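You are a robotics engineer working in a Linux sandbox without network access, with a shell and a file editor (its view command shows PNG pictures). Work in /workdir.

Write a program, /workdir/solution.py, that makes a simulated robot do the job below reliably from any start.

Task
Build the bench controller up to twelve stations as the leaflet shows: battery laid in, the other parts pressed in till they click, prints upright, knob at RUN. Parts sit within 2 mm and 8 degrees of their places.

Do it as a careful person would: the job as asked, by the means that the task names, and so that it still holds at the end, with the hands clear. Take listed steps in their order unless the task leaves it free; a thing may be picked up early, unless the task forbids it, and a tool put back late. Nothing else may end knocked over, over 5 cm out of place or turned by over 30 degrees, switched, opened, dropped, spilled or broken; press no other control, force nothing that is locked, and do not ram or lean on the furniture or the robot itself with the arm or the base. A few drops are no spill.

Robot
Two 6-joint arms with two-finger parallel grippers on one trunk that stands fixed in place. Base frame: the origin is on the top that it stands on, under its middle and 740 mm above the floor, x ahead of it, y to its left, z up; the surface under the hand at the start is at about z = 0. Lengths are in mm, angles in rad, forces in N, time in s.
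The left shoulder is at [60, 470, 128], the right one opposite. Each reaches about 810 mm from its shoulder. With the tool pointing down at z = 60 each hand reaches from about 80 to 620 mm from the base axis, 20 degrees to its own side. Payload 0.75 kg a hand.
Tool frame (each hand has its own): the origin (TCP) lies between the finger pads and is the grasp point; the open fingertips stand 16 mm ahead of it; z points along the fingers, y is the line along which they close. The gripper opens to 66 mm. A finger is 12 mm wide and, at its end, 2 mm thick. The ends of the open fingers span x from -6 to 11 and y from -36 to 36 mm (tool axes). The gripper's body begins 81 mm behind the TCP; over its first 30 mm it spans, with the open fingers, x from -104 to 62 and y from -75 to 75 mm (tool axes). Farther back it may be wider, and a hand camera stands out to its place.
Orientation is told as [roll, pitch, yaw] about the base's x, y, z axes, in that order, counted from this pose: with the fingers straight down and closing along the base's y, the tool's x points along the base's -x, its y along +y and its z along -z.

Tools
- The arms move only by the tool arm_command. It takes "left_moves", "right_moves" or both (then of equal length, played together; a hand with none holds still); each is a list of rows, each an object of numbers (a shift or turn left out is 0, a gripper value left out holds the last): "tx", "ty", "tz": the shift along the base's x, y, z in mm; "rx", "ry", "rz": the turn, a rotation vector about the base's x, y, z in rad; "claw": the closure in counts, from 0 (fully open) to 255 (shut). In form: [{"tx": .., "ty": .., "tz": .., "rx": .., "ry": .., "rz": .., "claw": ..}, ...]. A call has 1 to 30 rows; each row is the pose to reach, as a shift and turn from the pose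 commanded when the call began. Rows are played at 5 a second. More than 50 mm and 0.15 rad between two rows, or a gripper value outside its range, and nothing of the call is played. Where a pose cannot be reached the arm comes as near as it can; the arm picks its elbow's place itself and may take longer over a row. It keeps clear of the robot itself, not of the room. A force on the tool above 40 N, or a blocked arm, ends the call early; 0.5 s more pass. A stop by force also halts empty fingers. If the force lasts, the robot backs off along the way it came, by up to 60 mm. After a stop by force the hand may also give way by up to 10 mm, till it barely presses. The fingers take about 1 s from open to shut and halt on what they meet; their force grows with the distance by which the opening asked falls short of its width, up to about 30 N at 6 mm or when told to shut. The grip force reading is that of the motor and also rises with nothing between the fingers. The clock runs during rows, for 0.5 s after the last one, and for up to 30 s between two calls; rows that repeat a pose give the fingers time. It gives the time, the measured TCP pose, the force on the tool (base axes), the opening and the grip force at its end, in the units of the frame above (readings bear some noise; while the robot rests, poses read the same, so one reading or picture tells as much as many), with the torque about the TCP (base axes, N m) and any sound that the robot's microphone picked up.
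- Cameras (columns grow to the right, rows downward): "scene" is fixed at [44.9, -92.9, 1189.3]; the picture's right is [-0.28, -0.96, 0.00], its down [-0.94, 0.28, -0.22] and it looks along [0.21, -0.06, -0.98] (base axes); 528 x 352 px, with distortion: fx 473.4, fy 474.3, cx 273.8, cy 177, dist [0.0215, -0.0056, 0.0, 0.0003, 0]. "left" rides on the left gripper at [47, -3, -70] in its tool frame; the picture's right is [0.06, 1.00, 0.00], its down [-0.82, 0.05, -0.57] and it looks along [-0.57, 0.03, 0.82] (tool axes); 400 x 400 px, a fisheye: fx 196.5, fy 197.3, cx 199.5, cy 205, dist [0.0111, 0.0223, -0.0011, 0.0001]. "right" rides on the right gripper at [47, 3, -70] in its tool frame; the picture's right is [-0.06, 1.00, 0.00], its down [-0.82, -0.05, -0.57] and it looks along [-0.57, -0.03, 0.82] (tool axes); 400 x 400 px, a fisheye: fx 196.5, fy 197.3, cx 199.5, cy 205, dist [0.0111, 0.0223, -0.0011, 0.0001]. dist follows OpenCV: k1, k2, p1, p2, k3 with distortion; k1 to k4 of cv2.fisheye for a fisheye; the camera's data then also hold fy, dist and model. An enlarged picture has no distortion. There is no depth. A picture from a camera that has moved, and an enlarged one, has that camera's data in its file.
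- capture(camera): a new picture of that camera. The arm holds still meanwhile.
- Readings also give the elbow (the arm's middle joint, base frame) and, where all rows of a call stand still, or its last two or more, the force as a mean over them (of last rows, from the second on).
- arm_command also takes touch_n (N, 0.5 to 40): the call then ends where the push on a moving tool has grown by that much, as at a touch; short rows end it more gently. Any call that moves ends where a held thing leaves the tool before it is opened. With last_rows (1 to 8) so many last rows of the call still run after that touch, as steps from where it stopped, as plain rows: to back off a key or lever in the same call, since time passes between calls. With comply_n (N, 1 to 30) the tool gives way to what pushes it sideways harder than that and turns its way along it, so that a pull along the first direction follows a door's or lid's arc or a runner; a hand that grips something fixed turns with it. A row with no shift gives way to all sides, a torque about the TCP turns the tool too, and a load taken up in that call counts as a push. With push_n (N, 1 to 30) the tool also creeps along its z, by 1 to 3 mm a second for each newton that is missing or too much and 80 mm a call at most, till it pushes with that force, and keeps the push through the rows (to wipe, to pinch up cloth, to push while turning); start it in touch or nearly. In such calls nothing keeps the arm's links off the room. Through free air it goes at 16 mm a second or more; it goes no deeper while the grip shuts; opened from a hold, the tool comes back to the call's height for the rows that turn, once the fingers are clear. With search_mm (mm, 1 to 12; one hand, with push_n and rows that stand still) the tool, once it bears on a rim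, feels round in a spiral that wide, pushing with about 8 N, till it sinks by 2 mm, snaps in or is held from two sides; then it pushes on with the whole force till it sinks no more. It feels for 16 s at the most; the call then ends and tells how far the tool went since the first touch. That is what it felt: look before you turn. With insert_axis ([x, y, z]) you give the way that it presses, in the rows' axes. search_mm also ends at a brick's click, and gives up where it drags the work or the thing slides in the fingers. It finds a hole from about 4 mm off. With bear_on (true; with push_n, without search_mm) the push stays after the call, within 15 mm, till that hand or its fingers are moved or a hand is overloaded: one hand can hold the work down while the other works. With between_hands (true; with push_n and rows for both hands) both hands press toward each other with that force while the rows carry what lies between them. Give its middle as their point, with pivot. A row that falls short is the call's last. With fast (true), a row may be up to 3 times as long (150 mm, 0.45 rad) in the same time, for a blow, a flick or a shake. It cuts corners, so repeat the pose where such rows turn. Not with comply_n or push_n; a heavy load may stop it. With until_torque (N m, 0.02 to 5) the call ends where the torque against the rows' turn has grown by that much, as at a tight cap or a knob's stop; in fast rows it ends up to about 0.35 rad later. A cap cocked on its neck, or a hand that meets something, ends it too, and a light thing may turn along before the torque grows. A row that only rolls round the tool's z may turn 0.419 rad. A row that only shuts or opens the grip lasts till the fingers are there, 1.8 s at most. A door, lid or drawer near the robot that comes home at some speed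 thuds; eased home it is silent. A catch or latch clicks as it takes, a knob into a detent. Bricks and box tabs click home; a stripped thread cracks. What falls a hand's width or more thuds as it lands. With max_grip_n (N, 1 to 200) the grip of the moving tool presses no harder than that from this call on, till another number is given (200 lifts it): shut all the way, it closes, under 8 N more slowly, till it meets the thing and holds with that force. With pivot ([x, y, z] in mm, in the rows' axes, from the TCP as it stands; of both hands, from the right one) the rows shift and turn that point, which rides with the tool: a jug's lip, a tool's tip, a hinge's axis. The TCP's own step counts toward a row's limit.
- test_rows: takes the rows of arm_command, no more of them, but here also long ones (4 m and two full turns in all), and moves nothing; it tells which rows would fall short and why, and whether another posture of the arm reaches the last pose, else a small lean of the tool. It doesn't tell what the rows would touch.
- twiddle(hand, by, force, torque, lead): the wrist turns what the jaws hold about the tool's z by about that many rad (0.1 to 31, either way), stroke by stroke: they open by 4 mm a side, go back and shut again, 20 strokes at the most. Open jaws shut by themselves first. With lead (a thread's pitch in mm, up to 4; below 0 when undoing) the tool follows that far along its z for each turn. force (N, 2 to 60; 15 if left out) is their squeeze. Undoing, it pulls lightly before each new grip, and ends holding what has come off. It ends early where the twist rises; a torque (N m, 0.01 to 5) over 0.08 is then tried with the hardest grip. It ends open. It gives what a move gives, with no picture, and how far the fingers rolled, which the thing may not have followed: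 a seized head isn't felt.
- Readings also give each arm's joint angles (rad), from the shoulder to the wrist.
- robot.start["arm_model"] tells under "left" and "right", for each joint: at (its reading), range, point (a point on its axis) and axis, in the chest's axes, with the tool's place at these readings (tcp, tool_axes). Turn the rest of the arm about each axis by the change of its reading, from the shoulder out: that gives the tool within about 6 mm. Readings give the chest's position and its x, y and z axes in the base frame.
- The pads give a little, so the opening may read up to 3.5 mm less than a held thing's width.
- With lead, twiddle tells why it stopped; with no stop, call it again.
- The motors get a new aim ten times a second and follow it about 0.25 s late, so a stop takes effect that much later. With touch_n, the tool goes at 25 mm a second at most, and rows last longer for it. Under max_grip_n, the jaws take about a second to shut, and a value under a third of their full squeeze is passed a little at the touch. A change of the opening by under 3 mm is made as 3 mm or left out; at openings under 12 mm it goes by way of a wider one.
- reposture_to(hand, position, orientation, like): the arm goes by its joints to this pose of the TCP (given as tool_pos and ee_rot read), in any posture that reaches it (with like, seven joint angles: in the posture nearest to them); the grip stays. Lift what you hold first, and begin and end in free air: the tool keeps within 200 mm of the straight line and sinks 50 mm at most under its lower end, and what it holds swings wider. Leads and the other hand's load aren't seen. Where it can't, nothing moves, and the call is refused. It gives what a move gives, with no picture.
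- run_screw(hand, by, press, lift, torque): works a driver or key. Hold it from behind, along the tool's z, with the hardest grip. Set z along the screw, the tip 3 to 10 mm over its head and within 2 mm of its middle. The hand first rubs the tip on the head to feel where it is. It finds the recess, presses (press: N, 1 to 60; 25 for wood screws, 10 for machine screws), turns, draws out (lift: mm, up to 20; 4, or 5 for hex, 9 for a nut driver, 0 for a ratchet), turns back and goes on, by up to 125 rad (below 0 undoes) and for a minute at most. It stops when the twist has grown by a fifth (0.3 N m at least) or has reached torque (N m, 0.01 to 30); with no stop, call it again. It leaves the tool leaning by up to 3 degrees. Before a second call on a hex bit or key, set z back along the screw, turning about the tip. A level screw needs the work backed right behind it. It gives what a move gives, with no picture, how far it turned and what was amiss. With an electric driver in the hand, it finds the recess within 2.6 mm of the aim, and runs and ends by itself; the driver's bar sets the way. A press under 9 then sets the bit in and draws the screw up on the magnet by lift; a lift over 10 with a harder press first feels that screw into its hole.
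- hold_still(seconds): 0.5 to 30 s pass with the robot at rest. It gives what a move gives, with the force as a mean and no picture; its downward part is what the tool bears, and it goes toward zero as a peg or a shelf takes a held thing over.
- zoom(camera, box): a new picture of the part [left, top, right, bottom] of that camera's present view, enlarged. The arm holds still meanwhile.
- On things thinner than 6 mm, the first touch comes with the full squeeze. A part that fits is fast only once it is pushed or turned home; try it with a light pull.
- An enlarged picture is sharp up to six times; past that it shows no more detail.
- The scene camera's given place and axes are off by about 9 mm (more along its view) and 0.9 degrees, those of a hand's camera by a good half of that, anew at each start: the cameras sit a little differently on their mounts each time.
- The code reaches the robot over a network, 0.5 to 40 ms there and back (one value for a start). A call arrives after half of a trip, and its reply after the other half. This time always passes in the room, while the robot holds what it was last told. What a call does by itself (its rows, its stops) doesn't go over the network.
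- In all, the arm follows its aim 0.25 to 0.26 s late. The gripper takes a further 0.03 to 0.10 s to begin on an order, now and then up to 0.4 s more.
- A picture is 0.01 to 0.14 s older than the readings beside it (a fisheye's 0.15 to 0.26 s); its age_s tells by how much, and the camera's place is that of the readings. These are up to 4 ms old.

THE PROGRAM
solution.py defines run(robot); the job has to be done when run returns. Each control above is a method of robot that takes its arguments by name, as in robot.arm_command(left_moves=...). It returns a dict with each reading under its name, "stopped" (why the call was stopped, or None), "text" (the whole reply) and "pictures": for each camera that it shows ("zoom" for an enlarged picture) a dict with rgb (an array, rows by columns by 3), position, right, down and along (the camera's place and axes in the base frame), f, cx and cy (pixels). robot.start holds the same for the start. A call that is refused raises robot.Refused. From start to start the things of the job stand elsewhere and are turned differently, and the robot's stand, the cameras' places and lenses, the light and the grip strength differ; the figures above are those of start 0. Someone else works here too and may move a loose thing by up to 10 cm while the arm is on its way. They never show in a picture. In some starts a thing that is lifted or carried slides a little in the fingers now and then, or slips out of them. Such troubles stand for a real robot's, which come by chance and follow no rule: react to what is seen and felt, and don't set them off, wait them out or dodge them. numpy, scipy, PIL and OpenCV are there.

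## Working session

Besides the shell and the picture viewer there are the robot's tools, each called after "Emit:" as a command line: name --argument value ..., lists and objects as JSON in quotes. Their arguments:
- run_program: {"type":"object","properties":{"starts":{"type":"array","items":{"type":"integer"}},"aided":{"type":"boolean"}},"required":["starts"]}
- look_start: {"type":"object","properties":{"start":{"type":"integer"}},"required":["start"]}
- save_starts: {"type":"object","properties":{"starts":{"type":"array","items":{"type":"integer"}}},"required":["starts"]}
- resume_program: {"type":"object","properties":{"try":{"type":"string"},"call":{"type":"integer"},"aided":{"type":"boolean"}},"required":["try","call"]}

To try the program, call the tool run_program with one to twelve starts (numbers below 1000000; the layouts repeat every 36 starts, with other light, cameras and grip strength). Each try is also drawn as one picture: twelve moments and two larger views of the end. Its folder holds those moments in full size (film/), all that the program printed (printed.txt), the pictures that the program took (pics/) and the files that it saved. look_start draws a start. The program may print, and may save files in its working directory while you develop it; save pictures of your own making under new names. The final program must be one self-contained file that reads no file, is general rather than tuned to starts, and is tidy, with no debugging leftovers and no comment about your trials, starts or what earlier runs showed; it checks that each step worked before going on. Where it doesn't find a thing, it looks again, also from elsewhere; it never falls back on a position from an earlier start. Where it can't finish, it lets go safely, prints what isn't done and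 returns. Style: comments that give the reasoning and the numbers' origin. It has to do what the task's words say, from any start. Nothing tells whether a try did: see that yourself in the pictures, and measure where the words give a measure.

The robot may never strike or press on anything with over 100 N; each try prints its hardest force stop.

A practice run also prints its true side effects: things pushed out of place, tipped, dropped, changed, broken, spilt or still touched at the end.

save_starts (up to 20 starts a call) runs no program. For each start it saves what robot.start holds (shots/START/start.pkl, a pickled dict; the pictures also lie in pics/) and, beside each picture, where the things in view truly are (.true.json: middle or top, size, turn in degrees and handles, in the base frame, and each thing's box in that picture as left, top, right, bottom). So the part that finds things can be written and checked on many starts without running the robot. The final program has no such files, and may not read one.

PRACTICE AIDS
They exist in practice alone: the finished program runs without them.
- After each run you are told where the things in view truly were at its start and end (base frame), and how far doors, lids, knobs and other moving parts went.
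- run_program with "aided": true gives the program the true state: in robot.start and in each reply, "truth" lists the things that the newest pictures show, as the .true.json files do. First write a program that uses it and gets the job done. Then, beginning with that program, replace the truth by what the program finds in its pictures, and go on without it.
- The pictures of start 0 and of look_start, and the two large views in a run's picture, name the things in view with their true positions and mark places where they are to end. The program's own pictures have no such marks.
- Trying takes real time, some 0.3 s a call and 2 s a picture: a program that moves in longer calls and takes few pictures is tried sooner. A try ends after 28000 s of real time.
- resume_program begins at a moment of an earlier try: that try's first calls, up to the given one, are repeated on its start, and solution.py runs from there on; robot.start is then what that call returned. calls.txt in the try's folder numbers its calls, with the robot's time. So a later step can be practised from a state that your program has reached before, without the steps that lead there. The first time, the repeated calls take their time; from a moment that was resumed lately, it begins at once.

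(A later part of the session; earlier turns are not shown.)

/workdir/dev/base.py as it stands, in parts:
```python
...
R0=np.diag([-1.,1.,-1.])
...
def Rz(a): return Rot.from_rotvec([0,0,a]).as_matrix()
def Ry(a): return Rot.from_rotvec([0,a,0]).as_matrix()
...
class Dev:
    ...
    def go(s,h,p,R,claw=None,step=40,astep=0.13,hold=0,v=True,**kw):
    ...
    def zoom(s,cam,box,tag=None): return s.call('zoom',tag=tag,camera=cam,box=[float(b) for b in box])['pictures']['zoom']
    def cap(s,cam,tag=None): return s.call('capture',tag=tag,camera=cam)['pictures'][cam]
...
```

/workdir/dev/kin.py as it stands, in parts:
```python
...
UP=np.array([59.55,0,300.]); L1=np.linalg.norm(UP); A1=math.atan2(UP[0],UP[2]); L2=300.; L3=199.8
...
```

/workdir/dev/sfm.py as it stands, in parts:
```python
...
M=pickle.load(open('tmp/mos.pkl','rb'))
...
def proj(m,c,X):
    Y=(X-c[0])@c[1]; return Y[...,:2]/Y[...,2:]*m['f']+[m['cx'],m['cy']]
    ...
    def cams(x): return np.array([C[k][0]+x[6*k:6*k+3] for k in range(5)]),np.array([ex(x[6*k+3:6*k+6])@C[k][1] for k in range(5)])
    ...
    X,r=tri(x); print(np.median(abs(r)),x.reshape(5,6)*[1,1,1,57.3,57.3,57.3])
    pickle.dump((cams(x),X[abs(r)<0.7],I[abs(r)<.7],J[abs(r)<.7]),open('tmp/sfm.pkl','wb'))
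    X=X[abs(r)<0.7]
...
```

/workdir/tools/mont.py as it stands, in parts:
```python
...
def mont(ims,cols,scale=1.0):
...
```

```bash
cd /workdir; cat > dev/hf.py <<'E'
__n=__name__; __name__='x'; exec(open('/workdir/dev/sfm.py').read()); __name__=__n
(CP,CR),X,_,_=pickle.load(open('tmp/sfm.pkl','rb'))
c=np.array([397.18,-192.47,79.62]);n=np.array([0.04,0,1.]);
for t in(3,1,.4,.3):
    k=abs((X-c)@n)<t;c=X[k].mean(0);n=np.linalg.svd(X[k]-c,full_matrices=False)[2][2];n*=np.sign(n[2])
def frame(yaw,scale=1,off=(0,0,0)):
    v=np.array([np.cos(yaw),np.sin(yaw),0]);v-=n*(v@n);v/=np.linalg.norm(v);u=np.cross(v,n);A=np.c_[u,v,n]
    return [((CP[k]-c)@A*scale+off,A.T@CR[k]) for k in range(5)],(X-c)@A*scale+off
def orth(m,c,z,u0,u1,v0,v1,s,grid=10,gamma=0.7):
    W,H=int((u1-u0)*s),int((v1-v0)*s)
    u,v=np.meshgrid(np.arange(W),np.arange(H)); P=np.dstack([u0+u/s,v1-v/s,np.full(u.shape,z)])
    uv=proj(m,c,P).astype(np.float32); im=cv2.remap(m['rgb'],uv[...,0],uv[...,1],cv2.INTER_CUBIC)[...,::-1]
    im=(255*(im/255.)**gamma).astype(np.uint8).copy()
    if grid:
        for a in range(int(np.ceil(u0/grid))*grid,int(u1),grid):
            x=int(round((a-u0)*s));cv2.line(im,(x,0),(x,8),(0,255,255));cv2.putText(im,str(a),(x-10,20),0,0.35,(0,255,255))
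            for b in range(int(np.ceil(v0/grid))*grid,int(v1),grid): cv2.circle(im,(x,int(round((v1-b)*s))),1,(0,0,255),-1)
        for b in range(int(np.ceil(v0/grid))*grid,int(v1),grid):
            y=int(round((v1-b)*s));cv2.line(im,(0,y),(8,y),(0,255,255));cv2.putText(im,str(b),(10,y+4),0,0.35,(0,255,255))
    return im
E
cat > dev/t.py <<'E'
exec(open('/workdir/dev/hf.py').read())
def sharp(yaw):
    C,_=frame(yaw);g=orth(M[4],C[4],0,-110,110,-50,50,4,0)[...,1].astype(float)
    return (np.diff(g.mean(1))**2).sum()
ys=np.radians(np.arange(-8,8,0.25));y=ys[np.argmax([sharp(a) for a in ys])];ys=y+np.radians(np.arange(-.3,.3,0.02));y=ys[np.argmax([sharp(a) for a in ys])];print(y)
C,X2=frame(y,1,(0,0,74))
import sys;sys.path.insert(0,'tools');from mont import mont
cv2.imwrite('tmp/m.png',mont([orth(M[k],C[k],19,-280,200,-240,150,2,20,1) for k in (0,2,3,4)],2))
E
python3 dev/t.py
```

```text
0.004712388980384695
```

View /workdir/tmp/m.png

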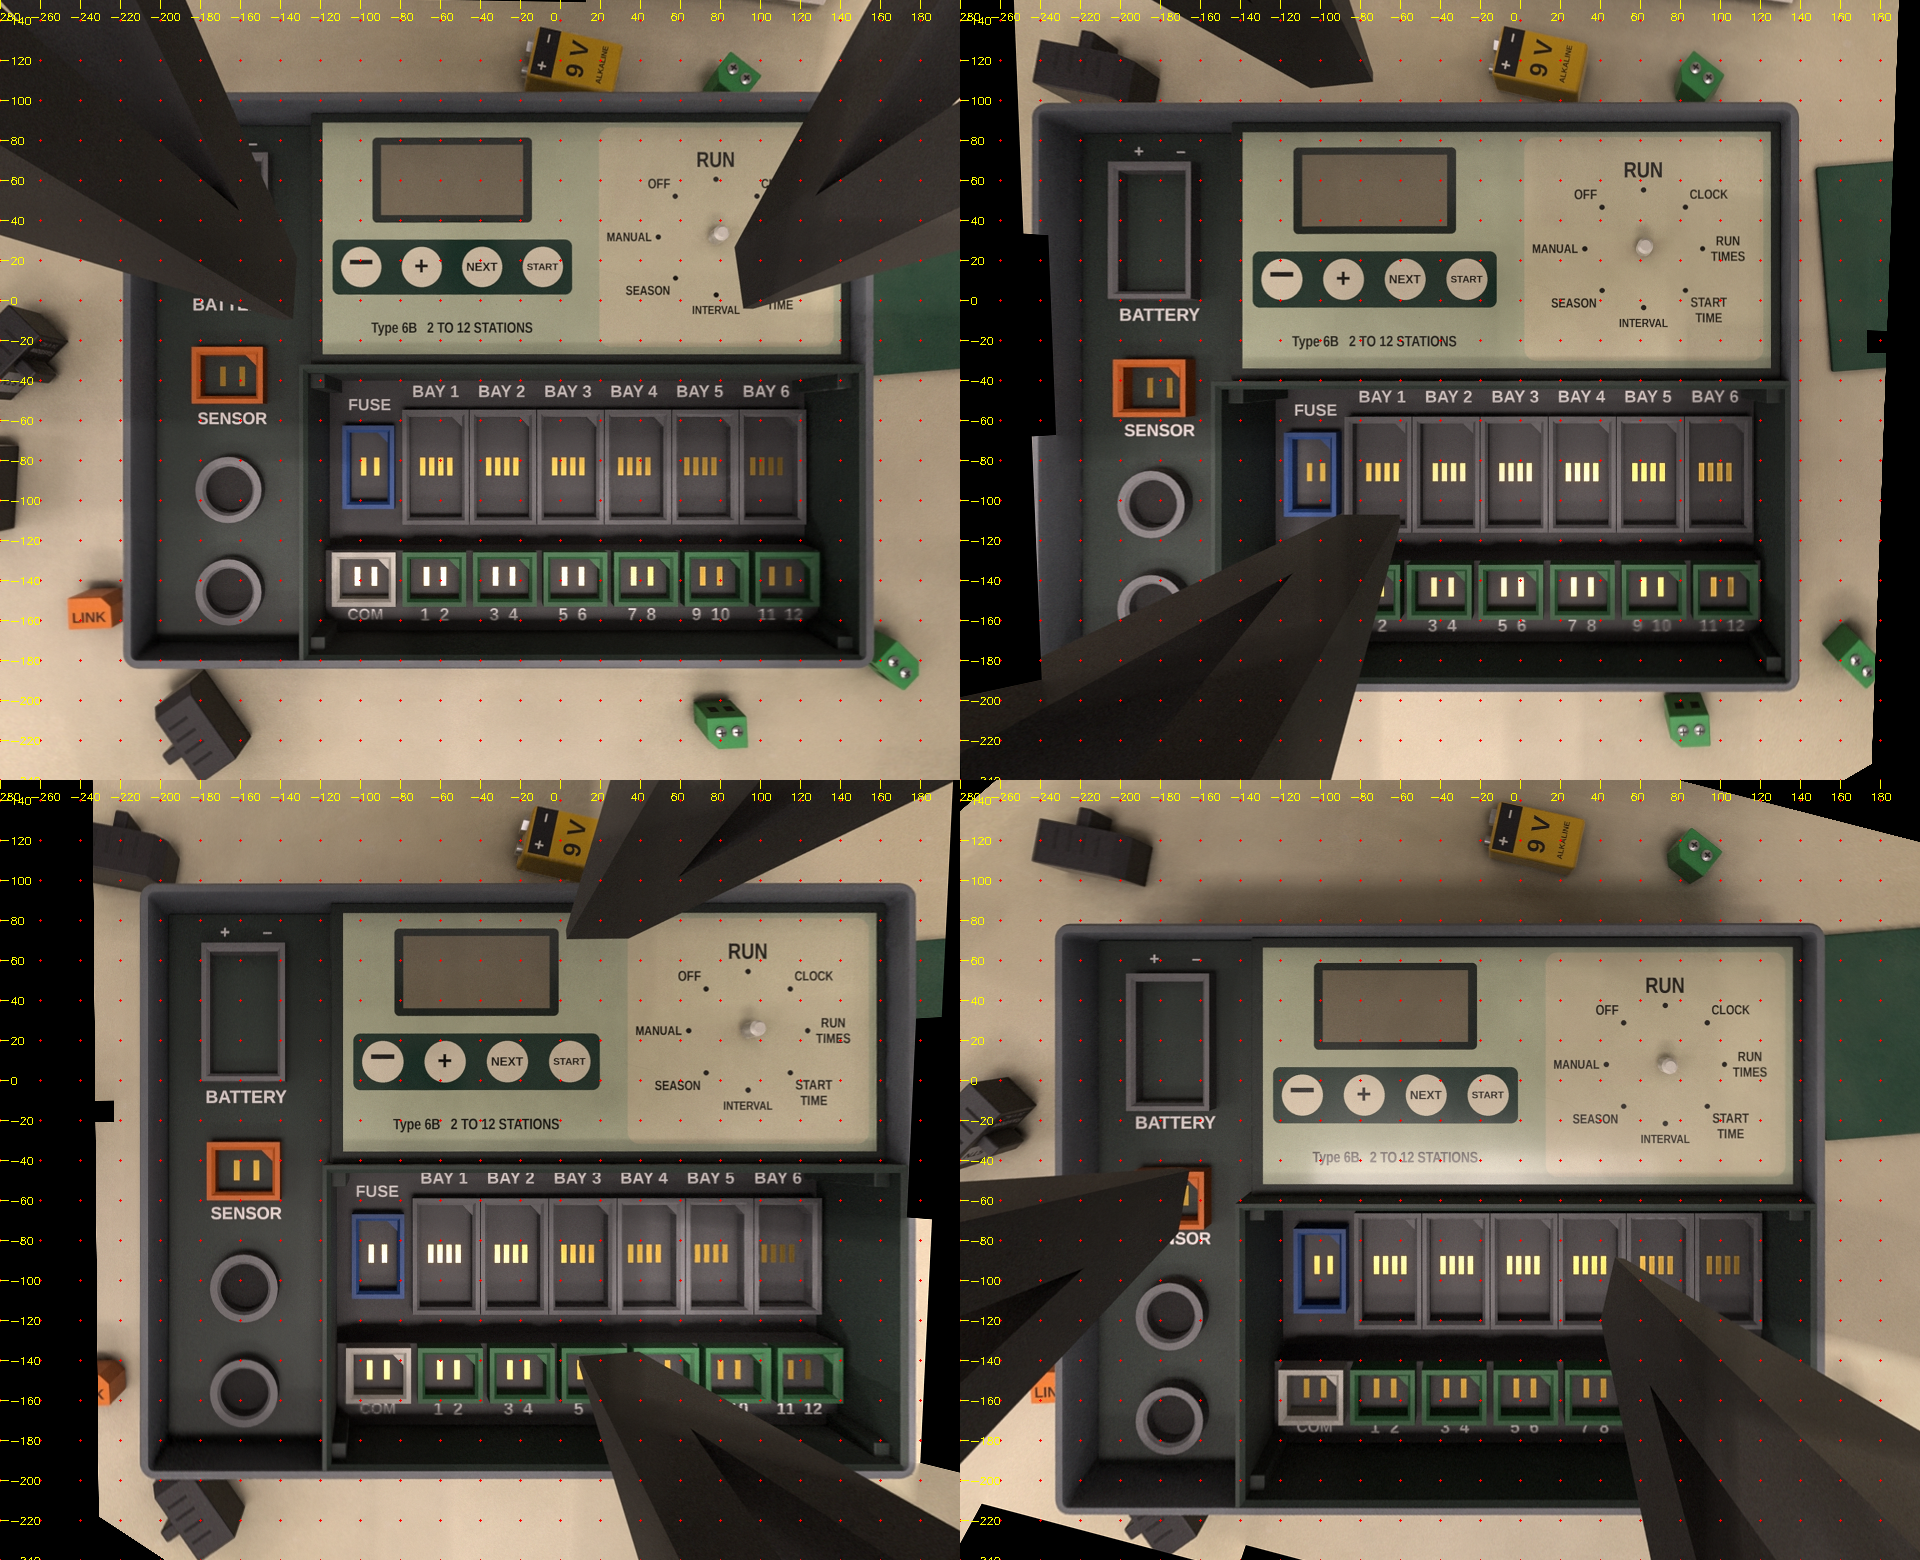

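```bash
cd /workdir; cat > dev/t.py <<'E'
exec(open('/workdir/dev/hf.py').read())
C,X2=frame(0.0047,1,(0,0,0))
for a,b in [(-80,-70),(-70,-64),(-64,-60),(-34,-31),(-29,-26),(-22,-19),(-17,-14),(-11,-9),(-7,-4),(-1,1),(2,30)]:
    k=(X2[:,2]>a)&(X2[:,2]<b)
    if k.sum(): print(a,b,k.sum(),np.median(X2[k,2]).round(2),np.percentile(X2[k,:2],[3,97],axis=0).ravel().round(0))
# height of the screw heads
def zscan(u,v,r,views,zs):
    sc=[]
    for z in zs:
        G=[orth(M[k],C[k],z,u-r,u+r,v-r,v+r,5,0,1).astype(float).ravel() for k in views]; sc.append(np.corrcoef(G).mean())
    return zs[np.argmax(sc)],max(sc)
print(zscan(89,114,7,(0,2,4),np.arange(-65,-45,.25)),zscan(85,-216,6,(0,1,2),np.arange(-65,-45,.25)),zscan(10,118,10,(0,2,4),np.arange(-65,-45,.25)),zscan(-235,-158,6,(0,1),np.arange(-65,-45,.25)))
import sys;sys.path.insert(0,'tools');from mont import mont
cv2.imwrite('tmp/m.png',mont([orth(M[k],C[k],-32.6,-125,-10,-175,-35,5,10,.6) for k in (0,1,3)],3))
E
python3 dev/t.py
```

```text
-80 -70 3 -72.39 [-190. -236. -175. -230.]
-70 -64 4 -65.12 [-11. 126.  10. 137.]
-64 -60 303 -62.44 [-245. -163.   24.  137.]
-34 -31 794 -32.59 [-100.  -84.   99.  -45.]
-29 -26 79 -27.1 [ -96. -108.  104.  -56.]
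-22 -19 221 -20.34 [ -91. -149.   96. -127.]
-17 -14 45 -15.03 [ -85. -139.   82. -119.]
-11 -9 556 -10.19 [-162.  -63. -132.   57.]
-7 -4 46 -5.68 [-160. -141. -132.   46.]
-1 1 3373 0.0 [-83. -25.  87.  45.]
2 30 12 5.93 [-171. -156.   91.   58.]
(np.float64(-60.25), np.float64(0.971673432069642)) (np.float64(-59.75), np.float64(0.9325875041572057)) (np.float64(-62.5), np.float64(0.993954361463321)) (np.float64(-52.5), np.float64(0.9136379230542568))
```

View /workdir/tmp/m.png

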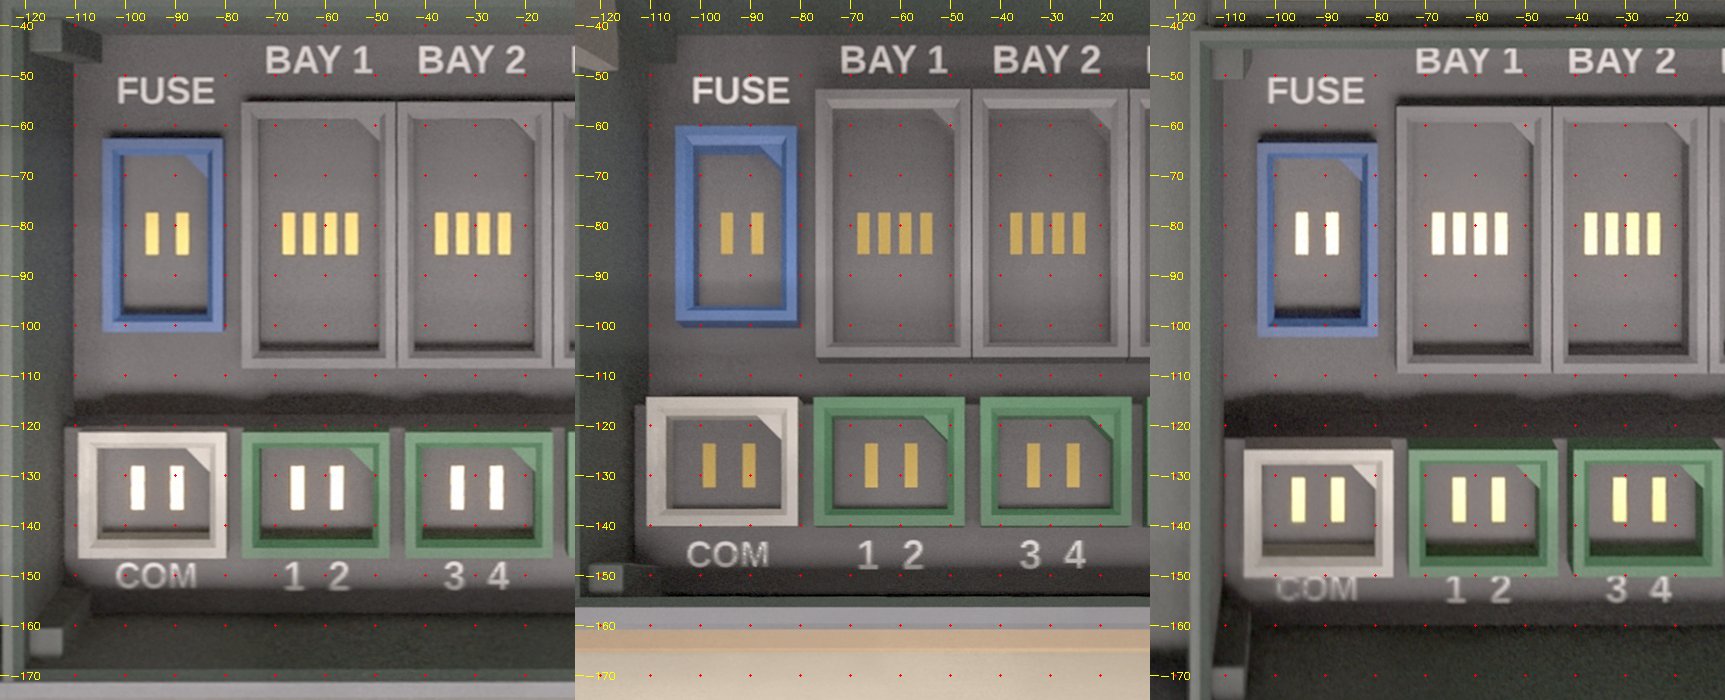

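```bash
cd /workdir; cat > dev/t.py <<'E'
exec(open('/workdir/dev/hf.py').read())
C,X2=frame(0.0047,0.983,(0,0,78.2))
import sys;sys.path.insert(0,'tools');from mont import mont
a=[orth(M[k],C[k],84,-190,130,-165,80,3,10,.6) for k in (0,2,3,4)]
cv2.imwrite('tmp/m.png',mont(a,2))
E
python3 dev/t.py
```

```text
(no output)
```

View /workdir/tmp/m.png

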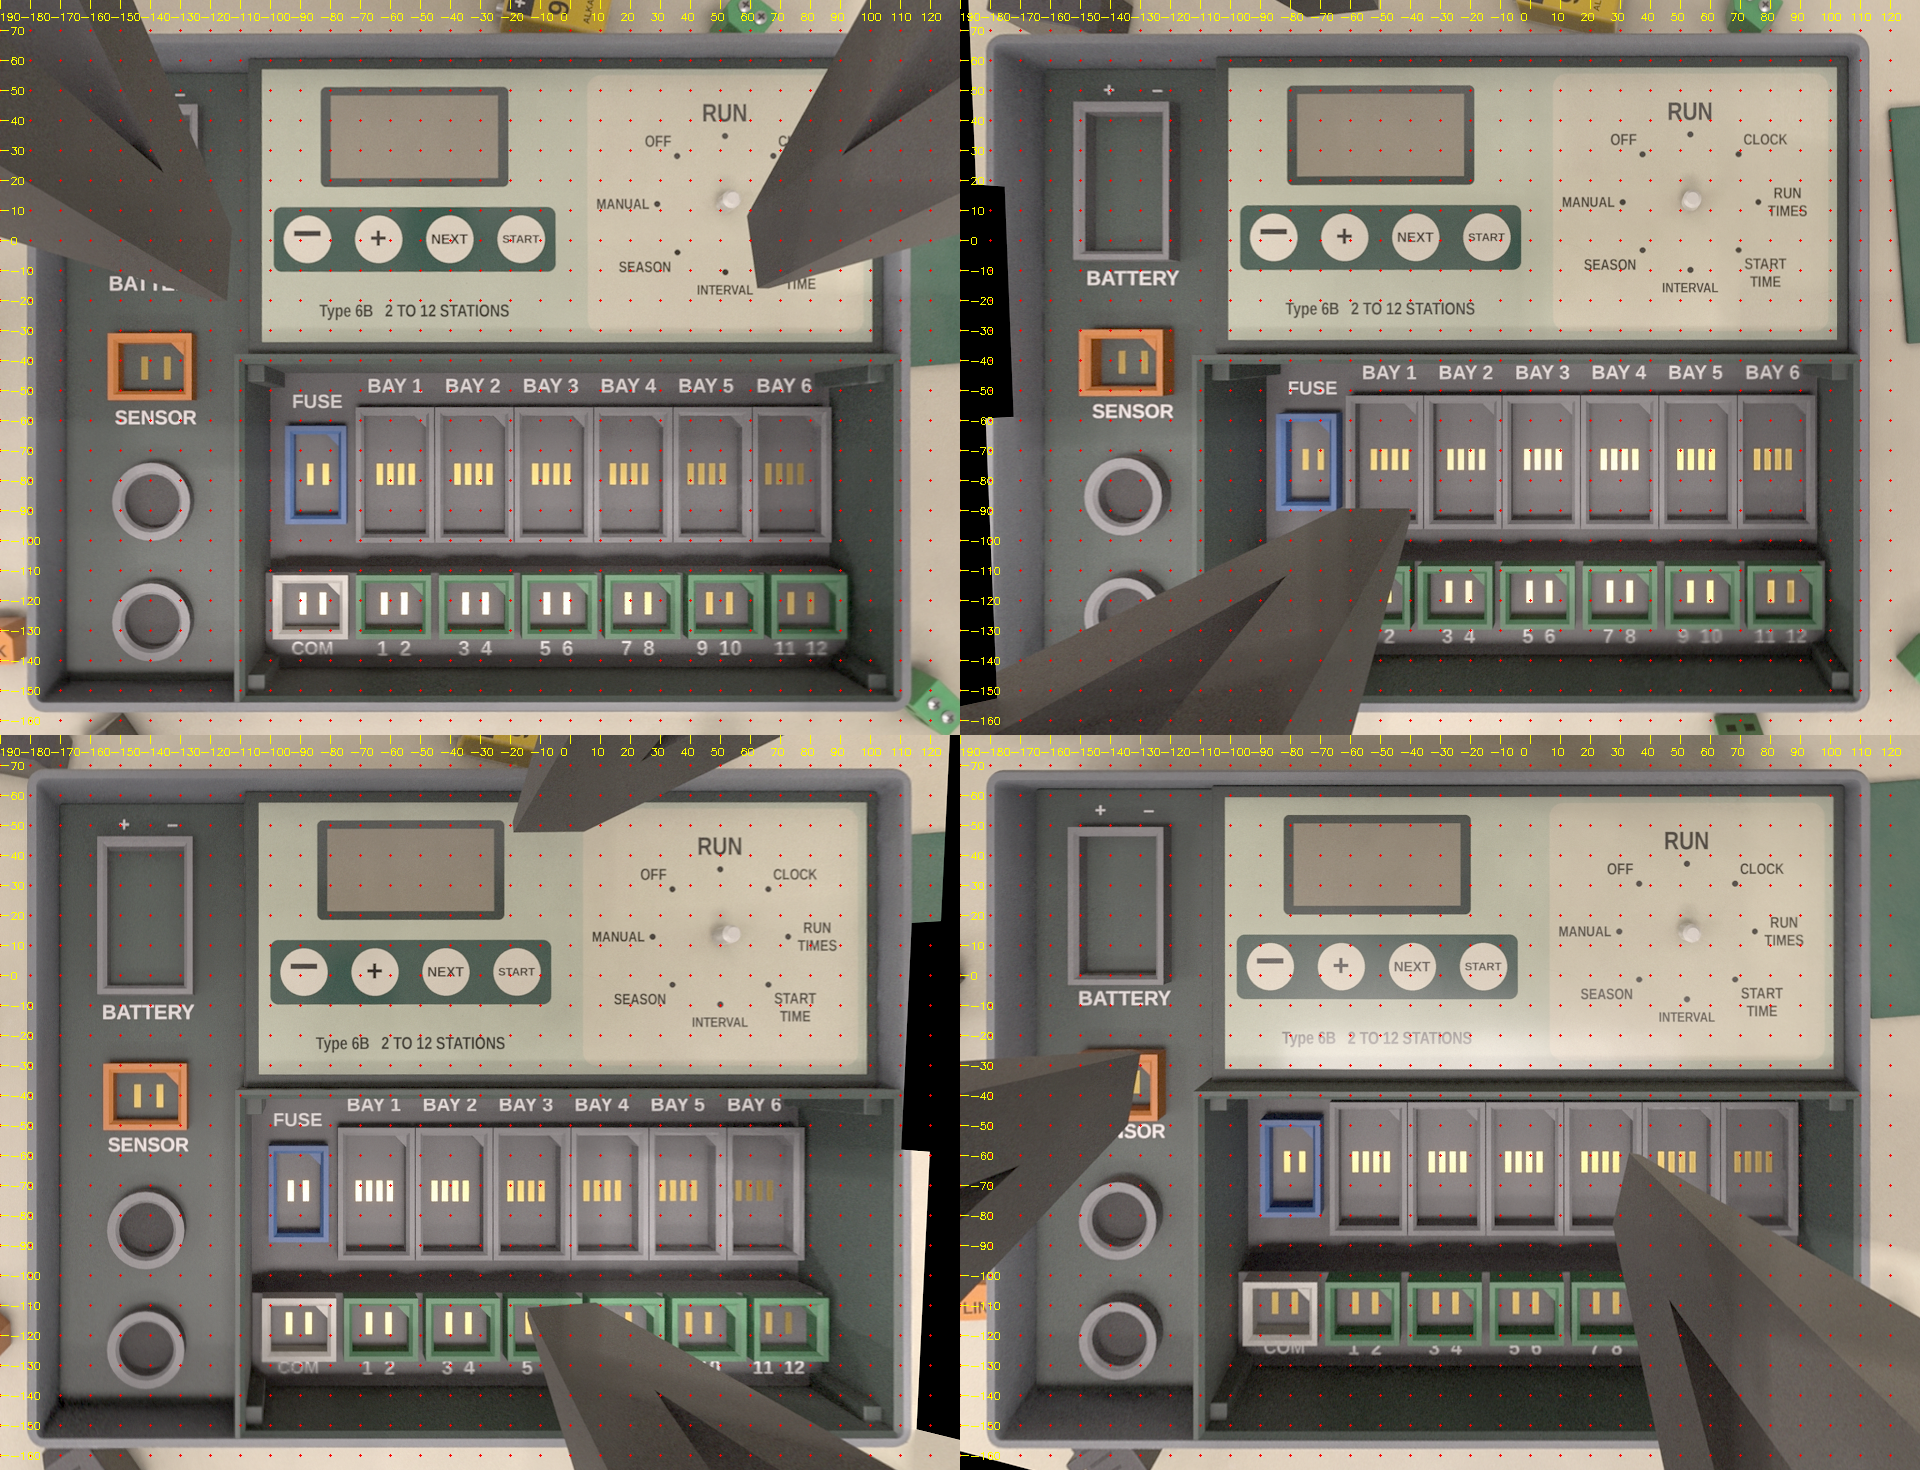

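```bash
cd /workdir; cat > dev/t.py <<'E'
exec(open('/workdir/dev/hf.py').read())
C,X2=frame(0.0047,0.983,(33.5,44,78.2))
import sys;sys.path.insert(0,'tools');from mont import mont
a=[orth(M[k],C[k],86,74,98,46,70,14,2,1.5) for k in (0,1,2,3,4)]+[orth(M[k],C[k],80,-82,-58,-116,-92,14,2,.5) for k in (0,1,3,4)]+[orth(M[k],C[k],80,126,150,-14,10,14,2,.5) for k in (2,)]+[orth(M[k],C[k],74,-131,-89,-64,-22,8,5,.6) for k in (0,1,2,3,4)]
cv2.imwrite('tmp/m.png',mont(a,5))
pickle.dump(C,open('tmp/cams.pkl','wb'))
E
python3 dev/t.py
cat > dev/fitrect.py <<'E'
# fits single rectangles / circles (centre, size, height) to the mosaics
exec(open('/workdir/dev/hf.py').read())
C=pickle.load(open('tmp/cams.pkl','rb'))
G=[cv2.GaussianBlur(m['rgb'].max(2).astype(np.float32),(0,0),0.8) for m in M]
def pts(kind,p):
    u,v,w,h,z=p
    if kind=='c':
        a=np.arange(40)*np.pi/20;N=np.c_[np.cos(a),np.sin(a),0*a];return N*w/2+[u,v,z],N
    t=np.linspace(-.38,.38,12);P=[];N=[]
    for nx,ny in((1,0),(-1,0),(0,1),(0,-1)):
        P.append(np.c_[u+w*(nx/2+t*abs(ny)),v+h*(ny/2+t*abs(nx)),z+0*t]);N.append(np.tile([nx,ny,0],(12,1)))
    return np.vstack(P),np.vstack(N).astype(float)
def fit(name,kind,p,pol=1):
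    p=np.array(p,float)
    for rng in(2.0,1.2,0.6,0.4):
        rng=min(rng,p[2]*.6)
        P,N=pts(kind,p);s=np.arange(-rng-.05,rng+.051,0.05);O=[]
        for k in range(5):
            X=P[:,None]+N[:,None]*s[None,:,None];uv=proj(M[k],C[k],X).astype(np.float32);g=cv2.remap(G[k],uv[...,0],uv[...,1],cv2.INTER_LINEAR)
            g=cv2.GaussianBlur(g,(0,1),2,borderType=cv2.BORDER_REPLICATE)
            d=-pol*(g[:,2:]-g[:,:-2]);i=d.argmax(1);ok=(d.max(1)>0.6)&(i>0)&(i<d.shape[1]-1)
            Q=P+N*s[i+1,None];T=np.cross(N,[0,0,1]);n=np.cross(Q-C[k][0],T);n/=np.linalg.norm(n,axis=1)[:,None];O.append((Q,n,ok))
        f=lambda x:np.concatenate([((pts(kind,x)[0]-Q)*n).sum(1)[ok] for Q,n,ok in O]+[(x-p)*1e-2])
        r=least_squares(f,p,loss='cauchy',f_scale=rng/6);p=r.x
    print(name,p.round(2),len(r.fun),np.median(abs(r.fun)).round(3));return p
fit('panel','r',[32.5,57,208,94,78.2]);fit('disp','r',[-18,80,64,34,78.2],-1);fit('disp_in','r',[-18,80,58,28,78.2]);fit('bar','r',[-18,45,96,22,78.2],-1)
for u in(-54,-30,-6,18):fit('btn','c',[u,45,16,16,78.2])
for a in range(0,8,2):fit('dot','c',[86.3+23*np.cos(a*np.pi/4),57.4+23*np.sin(a*np.pi/4),2.2,2.2,78.2],-1)
for i in range(6):fit('bay','r',[-26.5+30*i,-36.3,30,52,52]);
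for i in (0,5):
  for j in range(4):fit('pin','r',[-26.5+30*i-6+4*j,-36.3,2.4,8,46.2]);
fit('fuse','r',[-56.5,-36.3,23.5,37.5,52])
for j in(-3,3):fit('pin','r',[-56.5+j,-36.3,2.4,8,46.2])
for i in range(7):fit('term','r',[-56.5+30.5*i,-85,27.5,23.5,64])
for i in (0,6):
  for j in(-3.6,3.6):fit('pin','r',[-56.5+30.5*i+j,-85,2.4,8,58.2])
fit('link','r',[-110,2,29.5,23.5,74])
for j in(-4,4):fit('pin','r',[-110+j,2,2.4,8,68.2])
fit('bat','r',[-110,64.5,33.5,55.5,74]);fit('bat_in','r',[-110,64.5,27,49,72],-1)
for v in(-43,-85):fit('ring','c',[-110,v,27,27,74]);fit('ring_in','c',[-110,v,19,19,73],-1)
fit('rim','r',[0,0,294,226,83.5],-1)
E
python3 dev/fitrect.py
```

```text
panel [ 33.48  57.46 208.35  93.18  78.27] 220 0.004
disp [-18.58  80.9   64.12  34.13  78.23] 245 0.035
disp_in [-18.63  80.95  57.14  28.21  78.24] 245 0.036
bar [-18.56  45.9   96.27  22.14  78.21] 245 0.003
btn [-55.18  45.95  16.18  16.    78.18] 205 0.002
btn [-30.84  45.94  16.14  16.    78.21] 205 0.002
btn [-6.52 45.96 16.14 16.   78.22] 205 0.003
btn [17.84 45.97 16.19 16.   78.23] 205 0.002
dot [110.75  58.02   1.95   2.2   78.25] 125 0.005
dot [87.49 81.2   2.02  2.2  78.19] 205 0.042
dot [64.3  58.    2.02  2.2  78.19] 205 0.003
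dot [87.53 34.79  2.04  2.2  78.2 ] 191 0.003
bay [-26.63 -36.2   29.52  51.23  51.96] 234 0.007
bay [  3.46 -36.19  29.46  51.23  51.95] 245 0.042
bay [ 33.52 -36.18  29.46  51.22  51.94] 245 0.045
bay [ 63.59 -36.16  29.45  51.2   51.93] 235 0.041
bay [ 93.65 -36.15  29.42  51.19  51.91] 225 0.036
bay [123.78 -36.12  29.56  51.21  51.95] 234 0.039
pin [-32.74 -36.21   2.43   8.24  46.18] 245 0.047
pin [-28.63 -36.2    2.44   8.22  46.2 ] 245 0.046
pin [-24.51 -36.22   2.43   8.24  46.17] 245 0.045
pin [-20.4  -36.24   2.44   8.24  46.12] 245 0.039
pin [117.51 -36.15   2.39   8.19  46.16] 245 0.044
pin [121.65 -36.14   2.39   8.2   46.17] 245 0.046
pin [125.75 -36.14   2.39   8.22  46.22] 245 0.043
pin [129.86 -36.12   2.38   8.22  46.25] 245 0.043
fuse [-56.61 -36.19  23.15  37.22  51.9 ] 245 0.004
pin [-59.58 -36.21   2.44   8.25  46.11] 245 0.048
pin [-53.61 -36.2    2.46   8.24  46.1 ] 245 0.04
term [-56.58 -83.28  27.19  23.21  63.96] 201 0.004
term [-26.55 -83.26  27.13  23.15  63.95] 210 0.042
term [  3.49 -83.24  27.15  23.13  64.02] 239 0.043
term [ 33.51 -83.19  27.16  23.13  64.09] 219 0.035
term [ 63.56 -83.17  27.17  23.15  64.1 ] 198 0.041
term [ 93.63 -83.18  27.2   23.15  64.02] 185 0.032
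term [125.77 -83.17  23.07  23.17  64.02] 155 0.042
pin [-60.27 -83.29   2.43   8.23  58.17] 199 0.044
pin [-52.9  -83.29   2.44   8.25  58.14] 199 0.039
pin [121.78 -84.73   6.03  11.38  58.33] 124 0.037
pin [129.96 -85.92   7.57   8.95  58.24] 135 0.035
link [-110.72    2.84   29.2    23.23   73.96] 180 0.007
pin [-114.7     2.83    2.35    8.21   68.31] 149 0.003
pin [-106.71    2.82    2.4     8.19   68.11] 190 0.029
bat [-110.75   66.42   33.35   55.21   73.87] 175 0.04
bat_in [-110.7    65.85   27.12   49.98   72.71] 178 0.04
ring [-110.68  -44.23   27.1    27.     72.91] 205 0.042
ring_in [-110.69  -44.25   19.22   19.     71.85] 205 0.042
ring [-110.68  -86.32   27.13   27.     72.86] 184 0.008
ring_in [-110.69  -86.33   19.23   19.     71.78] 183 0.039
rim [ -0.49  -0.13 293.34 225.33  84.97] 168 0.042
```

View /workdir/tmp/m.png

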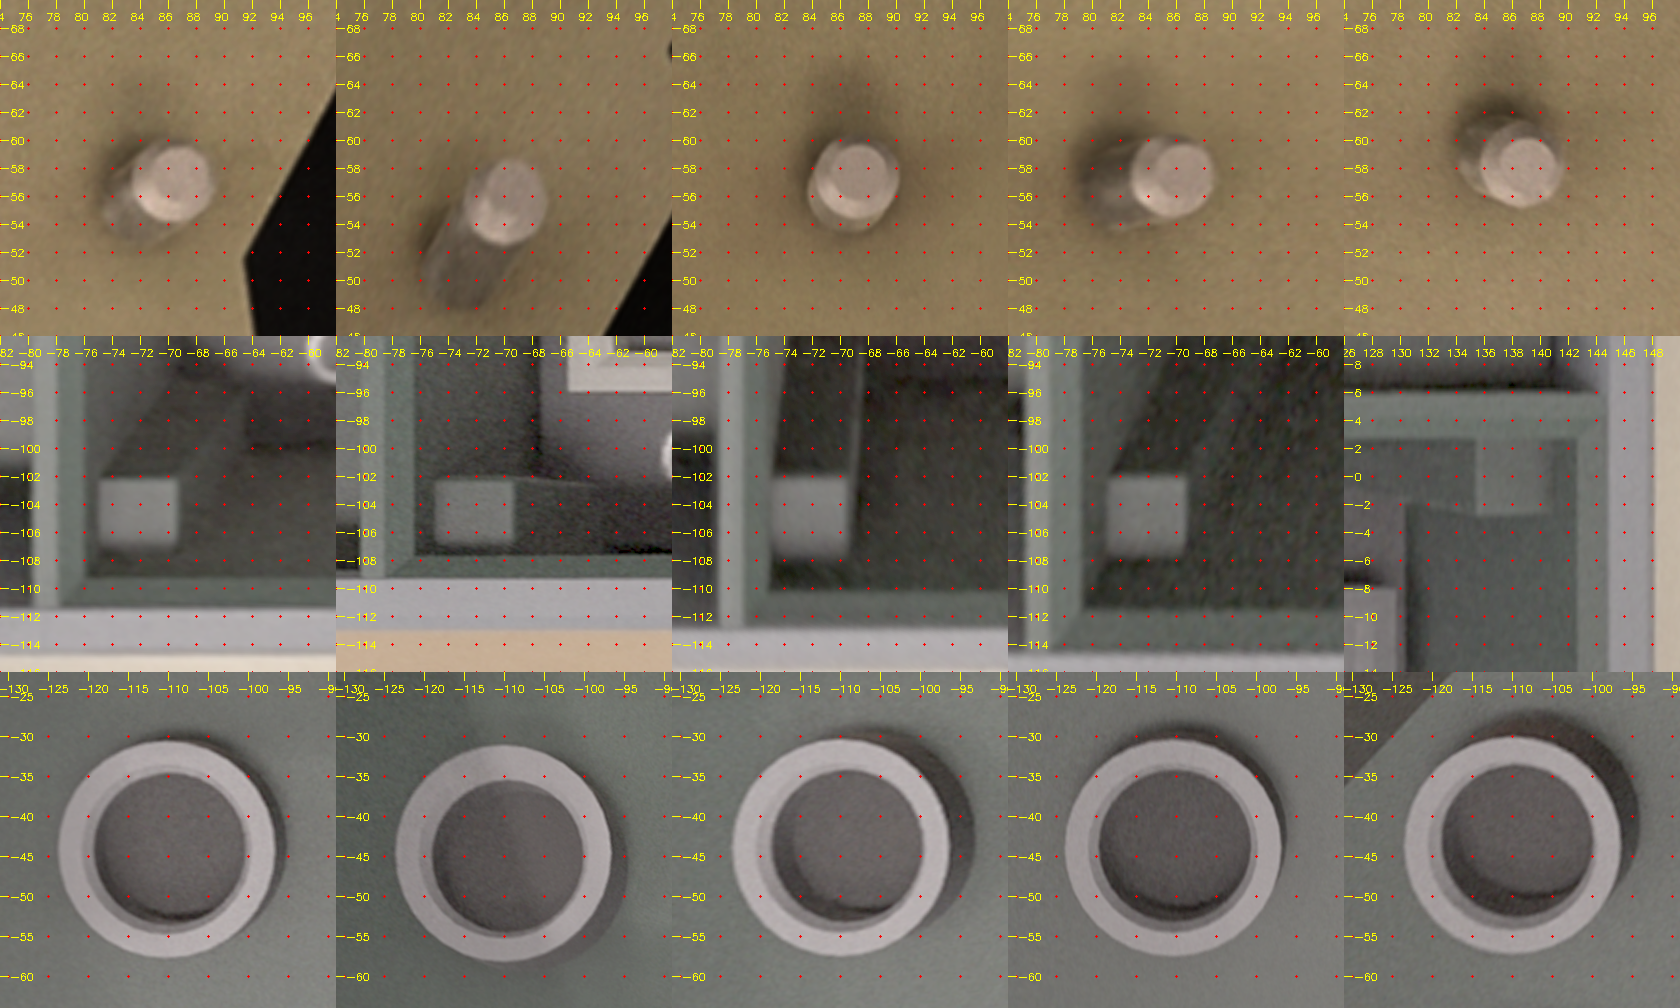

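```bash
cd /workdir
cat > dev/t.py <<'E'
import json,numpy as np
p=json.load(open('runs/005_start0/pics/017_zoom.json'))
for u,v in((417,62),(494,141)):
    d=np.array(p['along'])+np.array(p['right'])*(u-p['cx'])/p['f']+np.array(p['down'])*(v-p['cy'])/p['f'];print(p['position']+d*(15-p['position'][2])/d[2])
E
python3 dev/t.py
cat > dev/e3.py <<'E'
def main(d):
    for h in d.cmd: d.cmd[h]=(d.cmd[h][0],R0)
    h='right'
    d.go(h,[400,-660,90],R0)
    for c in (0,50,100,150,200,255,0):
        d.go(h,[400,-660,90],R0,claw=c,hold=3,v=False)
        d.zoom(h,[110,140,290,320],tag=('fing',h)); d.cap(h,tag=('fingcap',h))
    def look(h,name,x,y,yaws,z=55,half=45,off=25):
        d.go(h,[x,y,130],d.cmd[h][1],v=False)
        for a in yaws:
            d.go(h,np.array([x,y,z])-Rz(a)@[off*0.3,0,0],Rz(a)@R0,v=False,hold=2)
            d.zoom(h,[200-half,165-half,200+half,165+half],tag=('part',name))
        d.go(h,[x,y,130],d.cmd[h][1],v=False)
    look(h,'white',359,-596,(2,0,-2))
    look(h,'knob',320,-490,(-2,0,2),half=55)
    look(h,'green',218,-355,(2,0,-1.5),z=75)
    look(h,'cover',430,-430,(-1.57,0,2),z=170,half=130)
    look(h,'coverh',430,-430,(2,0,-1.57),z=60,half=65)
    d.go(h,[330,-500,250],R0)
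    h='left'
    look(h,'cap',158,250,(-2,0),half=45)
    d.go(h,[158,300,60],Rz(-1.57)@Ry(-0.5)@R0);d.zoom(h,[160,110,240,190],tag=('part','cap'))
    look(h,'module',429,219,(-2.5,-1.2,0,1.3),half=55)
    look(h,'fuse',584,285,(2,0,-2))
    d.go(h,[400,450,90],R0)
    for c in (0,50,100,150,200,255,0):
        d.go(h,[400,450,90],R0,claw=c,hold=3,v=False)
        d.zoom(h,[110,140,290,320],tag=('fing',h)); d.cap(h,tag=('fingcap',h))
    d.go('left',[300,300,250],R0)
    d.go('right',[230,-100,230],R0,claw=170)
    d.go('left',[230,120,250],Rz(-1.57)@Ry(-0.9)@R0)
    for a in (0,1.57,0.8):
        d.go('right',[230,-100,230],Rz(a)@R0,hold=2)
        d.zoom('left',[110,150,290,330],tag=('side',0)); d.zoom('left',[160,170,240,250],tag=('side',1))
E
cat dev/base.py dev/kin.py dev/e3.py > solution.py
```

```text
[ 413.99470475 -450.60854927   15.        ]
[ 303.35573031 -501.8392045    15.        ]
```

Emit:
run_program --starts '[36]' --aided true

```text
start 36: the program ran to its end; ended at 152 s after 123 calls; force stops 0; side effects: none; picture: runs/007_start36/film.png
truly, at the start (base frame, mm): backup battery middle [522.0, -191.0, 9.0], turned -12.0 degrees; two-station module middle [182.0, 2.0, 11.0], turned 135.0 degrees; two-station module middle [306.0, 117.0, 11.0], turned 97.0 degrees; two-station module middle [570.0, 199.0, 11.0], turned -128.0 degrees; two-station module middle [371.0, 93.0, 11.0], turned -124.0 degrees; two-station module middle [429.0, 219.0, 11.0], turned -104.0 degrees; two-station module middle [519.0, 34.0, 11.0], turned -1.0 degrees; green terminal block middle [230.0, -494.0, 10.0], turned 84.0 degrees; green terminal block middle [184.0, -268.0, 10.0], turned 93.0 degrees; green terminal block middle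 [513.0, -273.0, 10.0], turned 52.0 degrees; green terminal block middle [586.0, -382.0, 10.0], turned 22.0 degrees; green terminal block middle [218.0, -355.0, 10.0], turned -134.0 degrees; green terminal block middle [187.0, -502.0, 10.0], turned -5.0 degrees; white terminal block middle [358.0, -596.0, 10.0], turned -158.0 degrees; blue fuse carrier middle [584.0, 285.0, 8.0], turned -52.0 degrees; orange sensor link middle [244.0, 51.0, 9.0], turned -88.0 degrees
truly, at the end (base frame, mm): backup battery middle [522.0, -191.0, 9.0], turned -12.0 degrees; two-station module middle [182.0, 2.0, 11.0], turned 135.0 degrees; two-station module middle [306.0, 117.0, 11.0], turned 97.0 degrees; two-station module middle [570.0, 199.0, 11.0], turned -128.0 degrees; two-station module middle [371.0, 93.0, 11.0], turned -124.0 degrees; two-station module middle [429.0, 219.0, 11.0], turned -104.0 degrees; two-station module middle [519.0, 34.0, 11.0], turned -1.0 degrees; green terminal block middle [230.0, -494.0, 10.0], turned 84.0 degrees; green terminal block middle [184.0, -268.0, 10.0], turned 93.0 degrees; green terminal block middle [513.0, -273.0, 10.0], turned 52.0 degrees; green terminal block middle [586.0, -382.0, 10.0], turned 22.0 degrees; green terminal block middle [218.0, -355.0, 10.0], turned -134.0 degrees; green terminal block middle [187.0, -502.0, 10.0], turned -5.0 degrees; blue fuse carrier middle [584.0, 285.0, 8.0], turned -52.0 degrees; orange sensor link middle [244.0, 51.0, 9.0], turned -88.0 degrees; red blanking cap middle [159.0, 250.0, 9.0], turned -47.0 degrees
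1 right to [ 400 -660   90] err [-6.5  1.1  0.3] [ 0.8   1.09 -0.12] F [-5.1, 2.7, 0.6] w 66.1 stop None t 2.5 dt 1.1 ["right joints allow a turn about the tool's z of: [3.491, -2.443]"]
63 right to [ 330 -500  250] err [ 1.3 -0.2 -2.5] [ 0.12  1.55 -0.23] F [0.7, 0.4, -3.2] w 66.1 stop None t 78.1 dt 1.4 ["right joints allow a turn about the tool's z of: [3.142, -2.793]"]
70 left to [158 300  60] err [-0.2  0.4  5.7] [-0.06 -0.4  -0.12] F [-0.4, -1.1, 1.5] w 66.1 stop None t 92.9 dt 1.6 ["left joints allow a turn about the tool's z of: [1.745, -3.316]"]
90 left to [400 450  90] err [-1.1 -2.  -3.6] [-0.17  1.2  -0.63] F [7.0, -0.6, -1.0] w 66.1 stop None t 124.8 dt 1.9 ["left joints allow a turn about the tool's z of: [2.967, -2.967]"]
112 left to [300 300 250] err [ 1.4 -0.2 -5.1] [ 1.03  1.37 -0.3 ] F [1.3, -0.5, -3.1] w 66.1 stop None t 138.6 dt 0.9 ["left joints allow a turn about the tool's z of: [3.665, -2.443]"]
113 right to [ 230 -100  230] err [ 0.9 -5.  -0.3] [-0.8   0.51  0.23] F [-1.9, -5.5, -3.4] w 22.8 stop None t 141.3 dt 1.3 ["right joints allow a turn about the tool's z of: [1.92, -4.189]"]
114 left to [230 120 250] err [0.3 1.6 2.1] [ 0.69 -0.22 -0.08] F [-0.1, 0.2, 1.1] w 66.1 stop None t 144.6 dt 1.8 ["left joints allow a turn about the tool's z of: [1.92, -4.189]"]
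115 right to [ 230 -100  230] err [ 1.4 -4.4 -0.1] [-0.69  0.4   0.12] F [-2.7, -6.6, -3.6] w 22.8 stop None t 145.8 dt 0.5 ["right joints allow a turn about the tool's z of: [1.92, -4.189]"]
118 right to [ 230 -100  230] err [-0.9 -1.4 -0.6] [-0.69  0.4  -0.23] F [-0.2, -2.3, -1.6] w 22.8 stop None t 149.4 dt 1.5 ["right joints allow a turn about the tool's z of: [3.491, -2.618]"]
121 right to [ 230 -100  230] err [-0.8 -1.4 -0.7] [-0.7   0.43  0.29] F [-0.8, 1.2, 1.3] w 22.8 stop None t 151.6 dt 1.0 ["right joints allow a turn about the tool's z of: [2.618, -3.316]"]
```

```bash
cd /workdir; cat > dev/t.py <<'E'
import pickle,cv2,numpy as np,sys;sys.path.insert(0,'tools');from mont import mont
L=pickle.load(open('runs/007_start36/log.pkl','rb'))
g=lambda e:(255*(list(e['r']['pictures'].values())[0]['rgb'][...,::-1]/255.)**.75).astype(np.uint8)
cv2.imwrite('tmp/m.png',mont([g(e) for e in L if e['tag'] and e['tag'][0]=='part'],5,0.85))
F=[g(e) for e in L if e['tag'] and e['tag'][0]=='fing']
cv2.imwrite('tmp/m2.png',mont([F[i] for i in(0,3,5,7,10,12)]+[g(e) for e in L if e['tag'] and e['tag'][0]=='side'],4,1))
E
python3 dev/t.py
```

```text
(no output)
```

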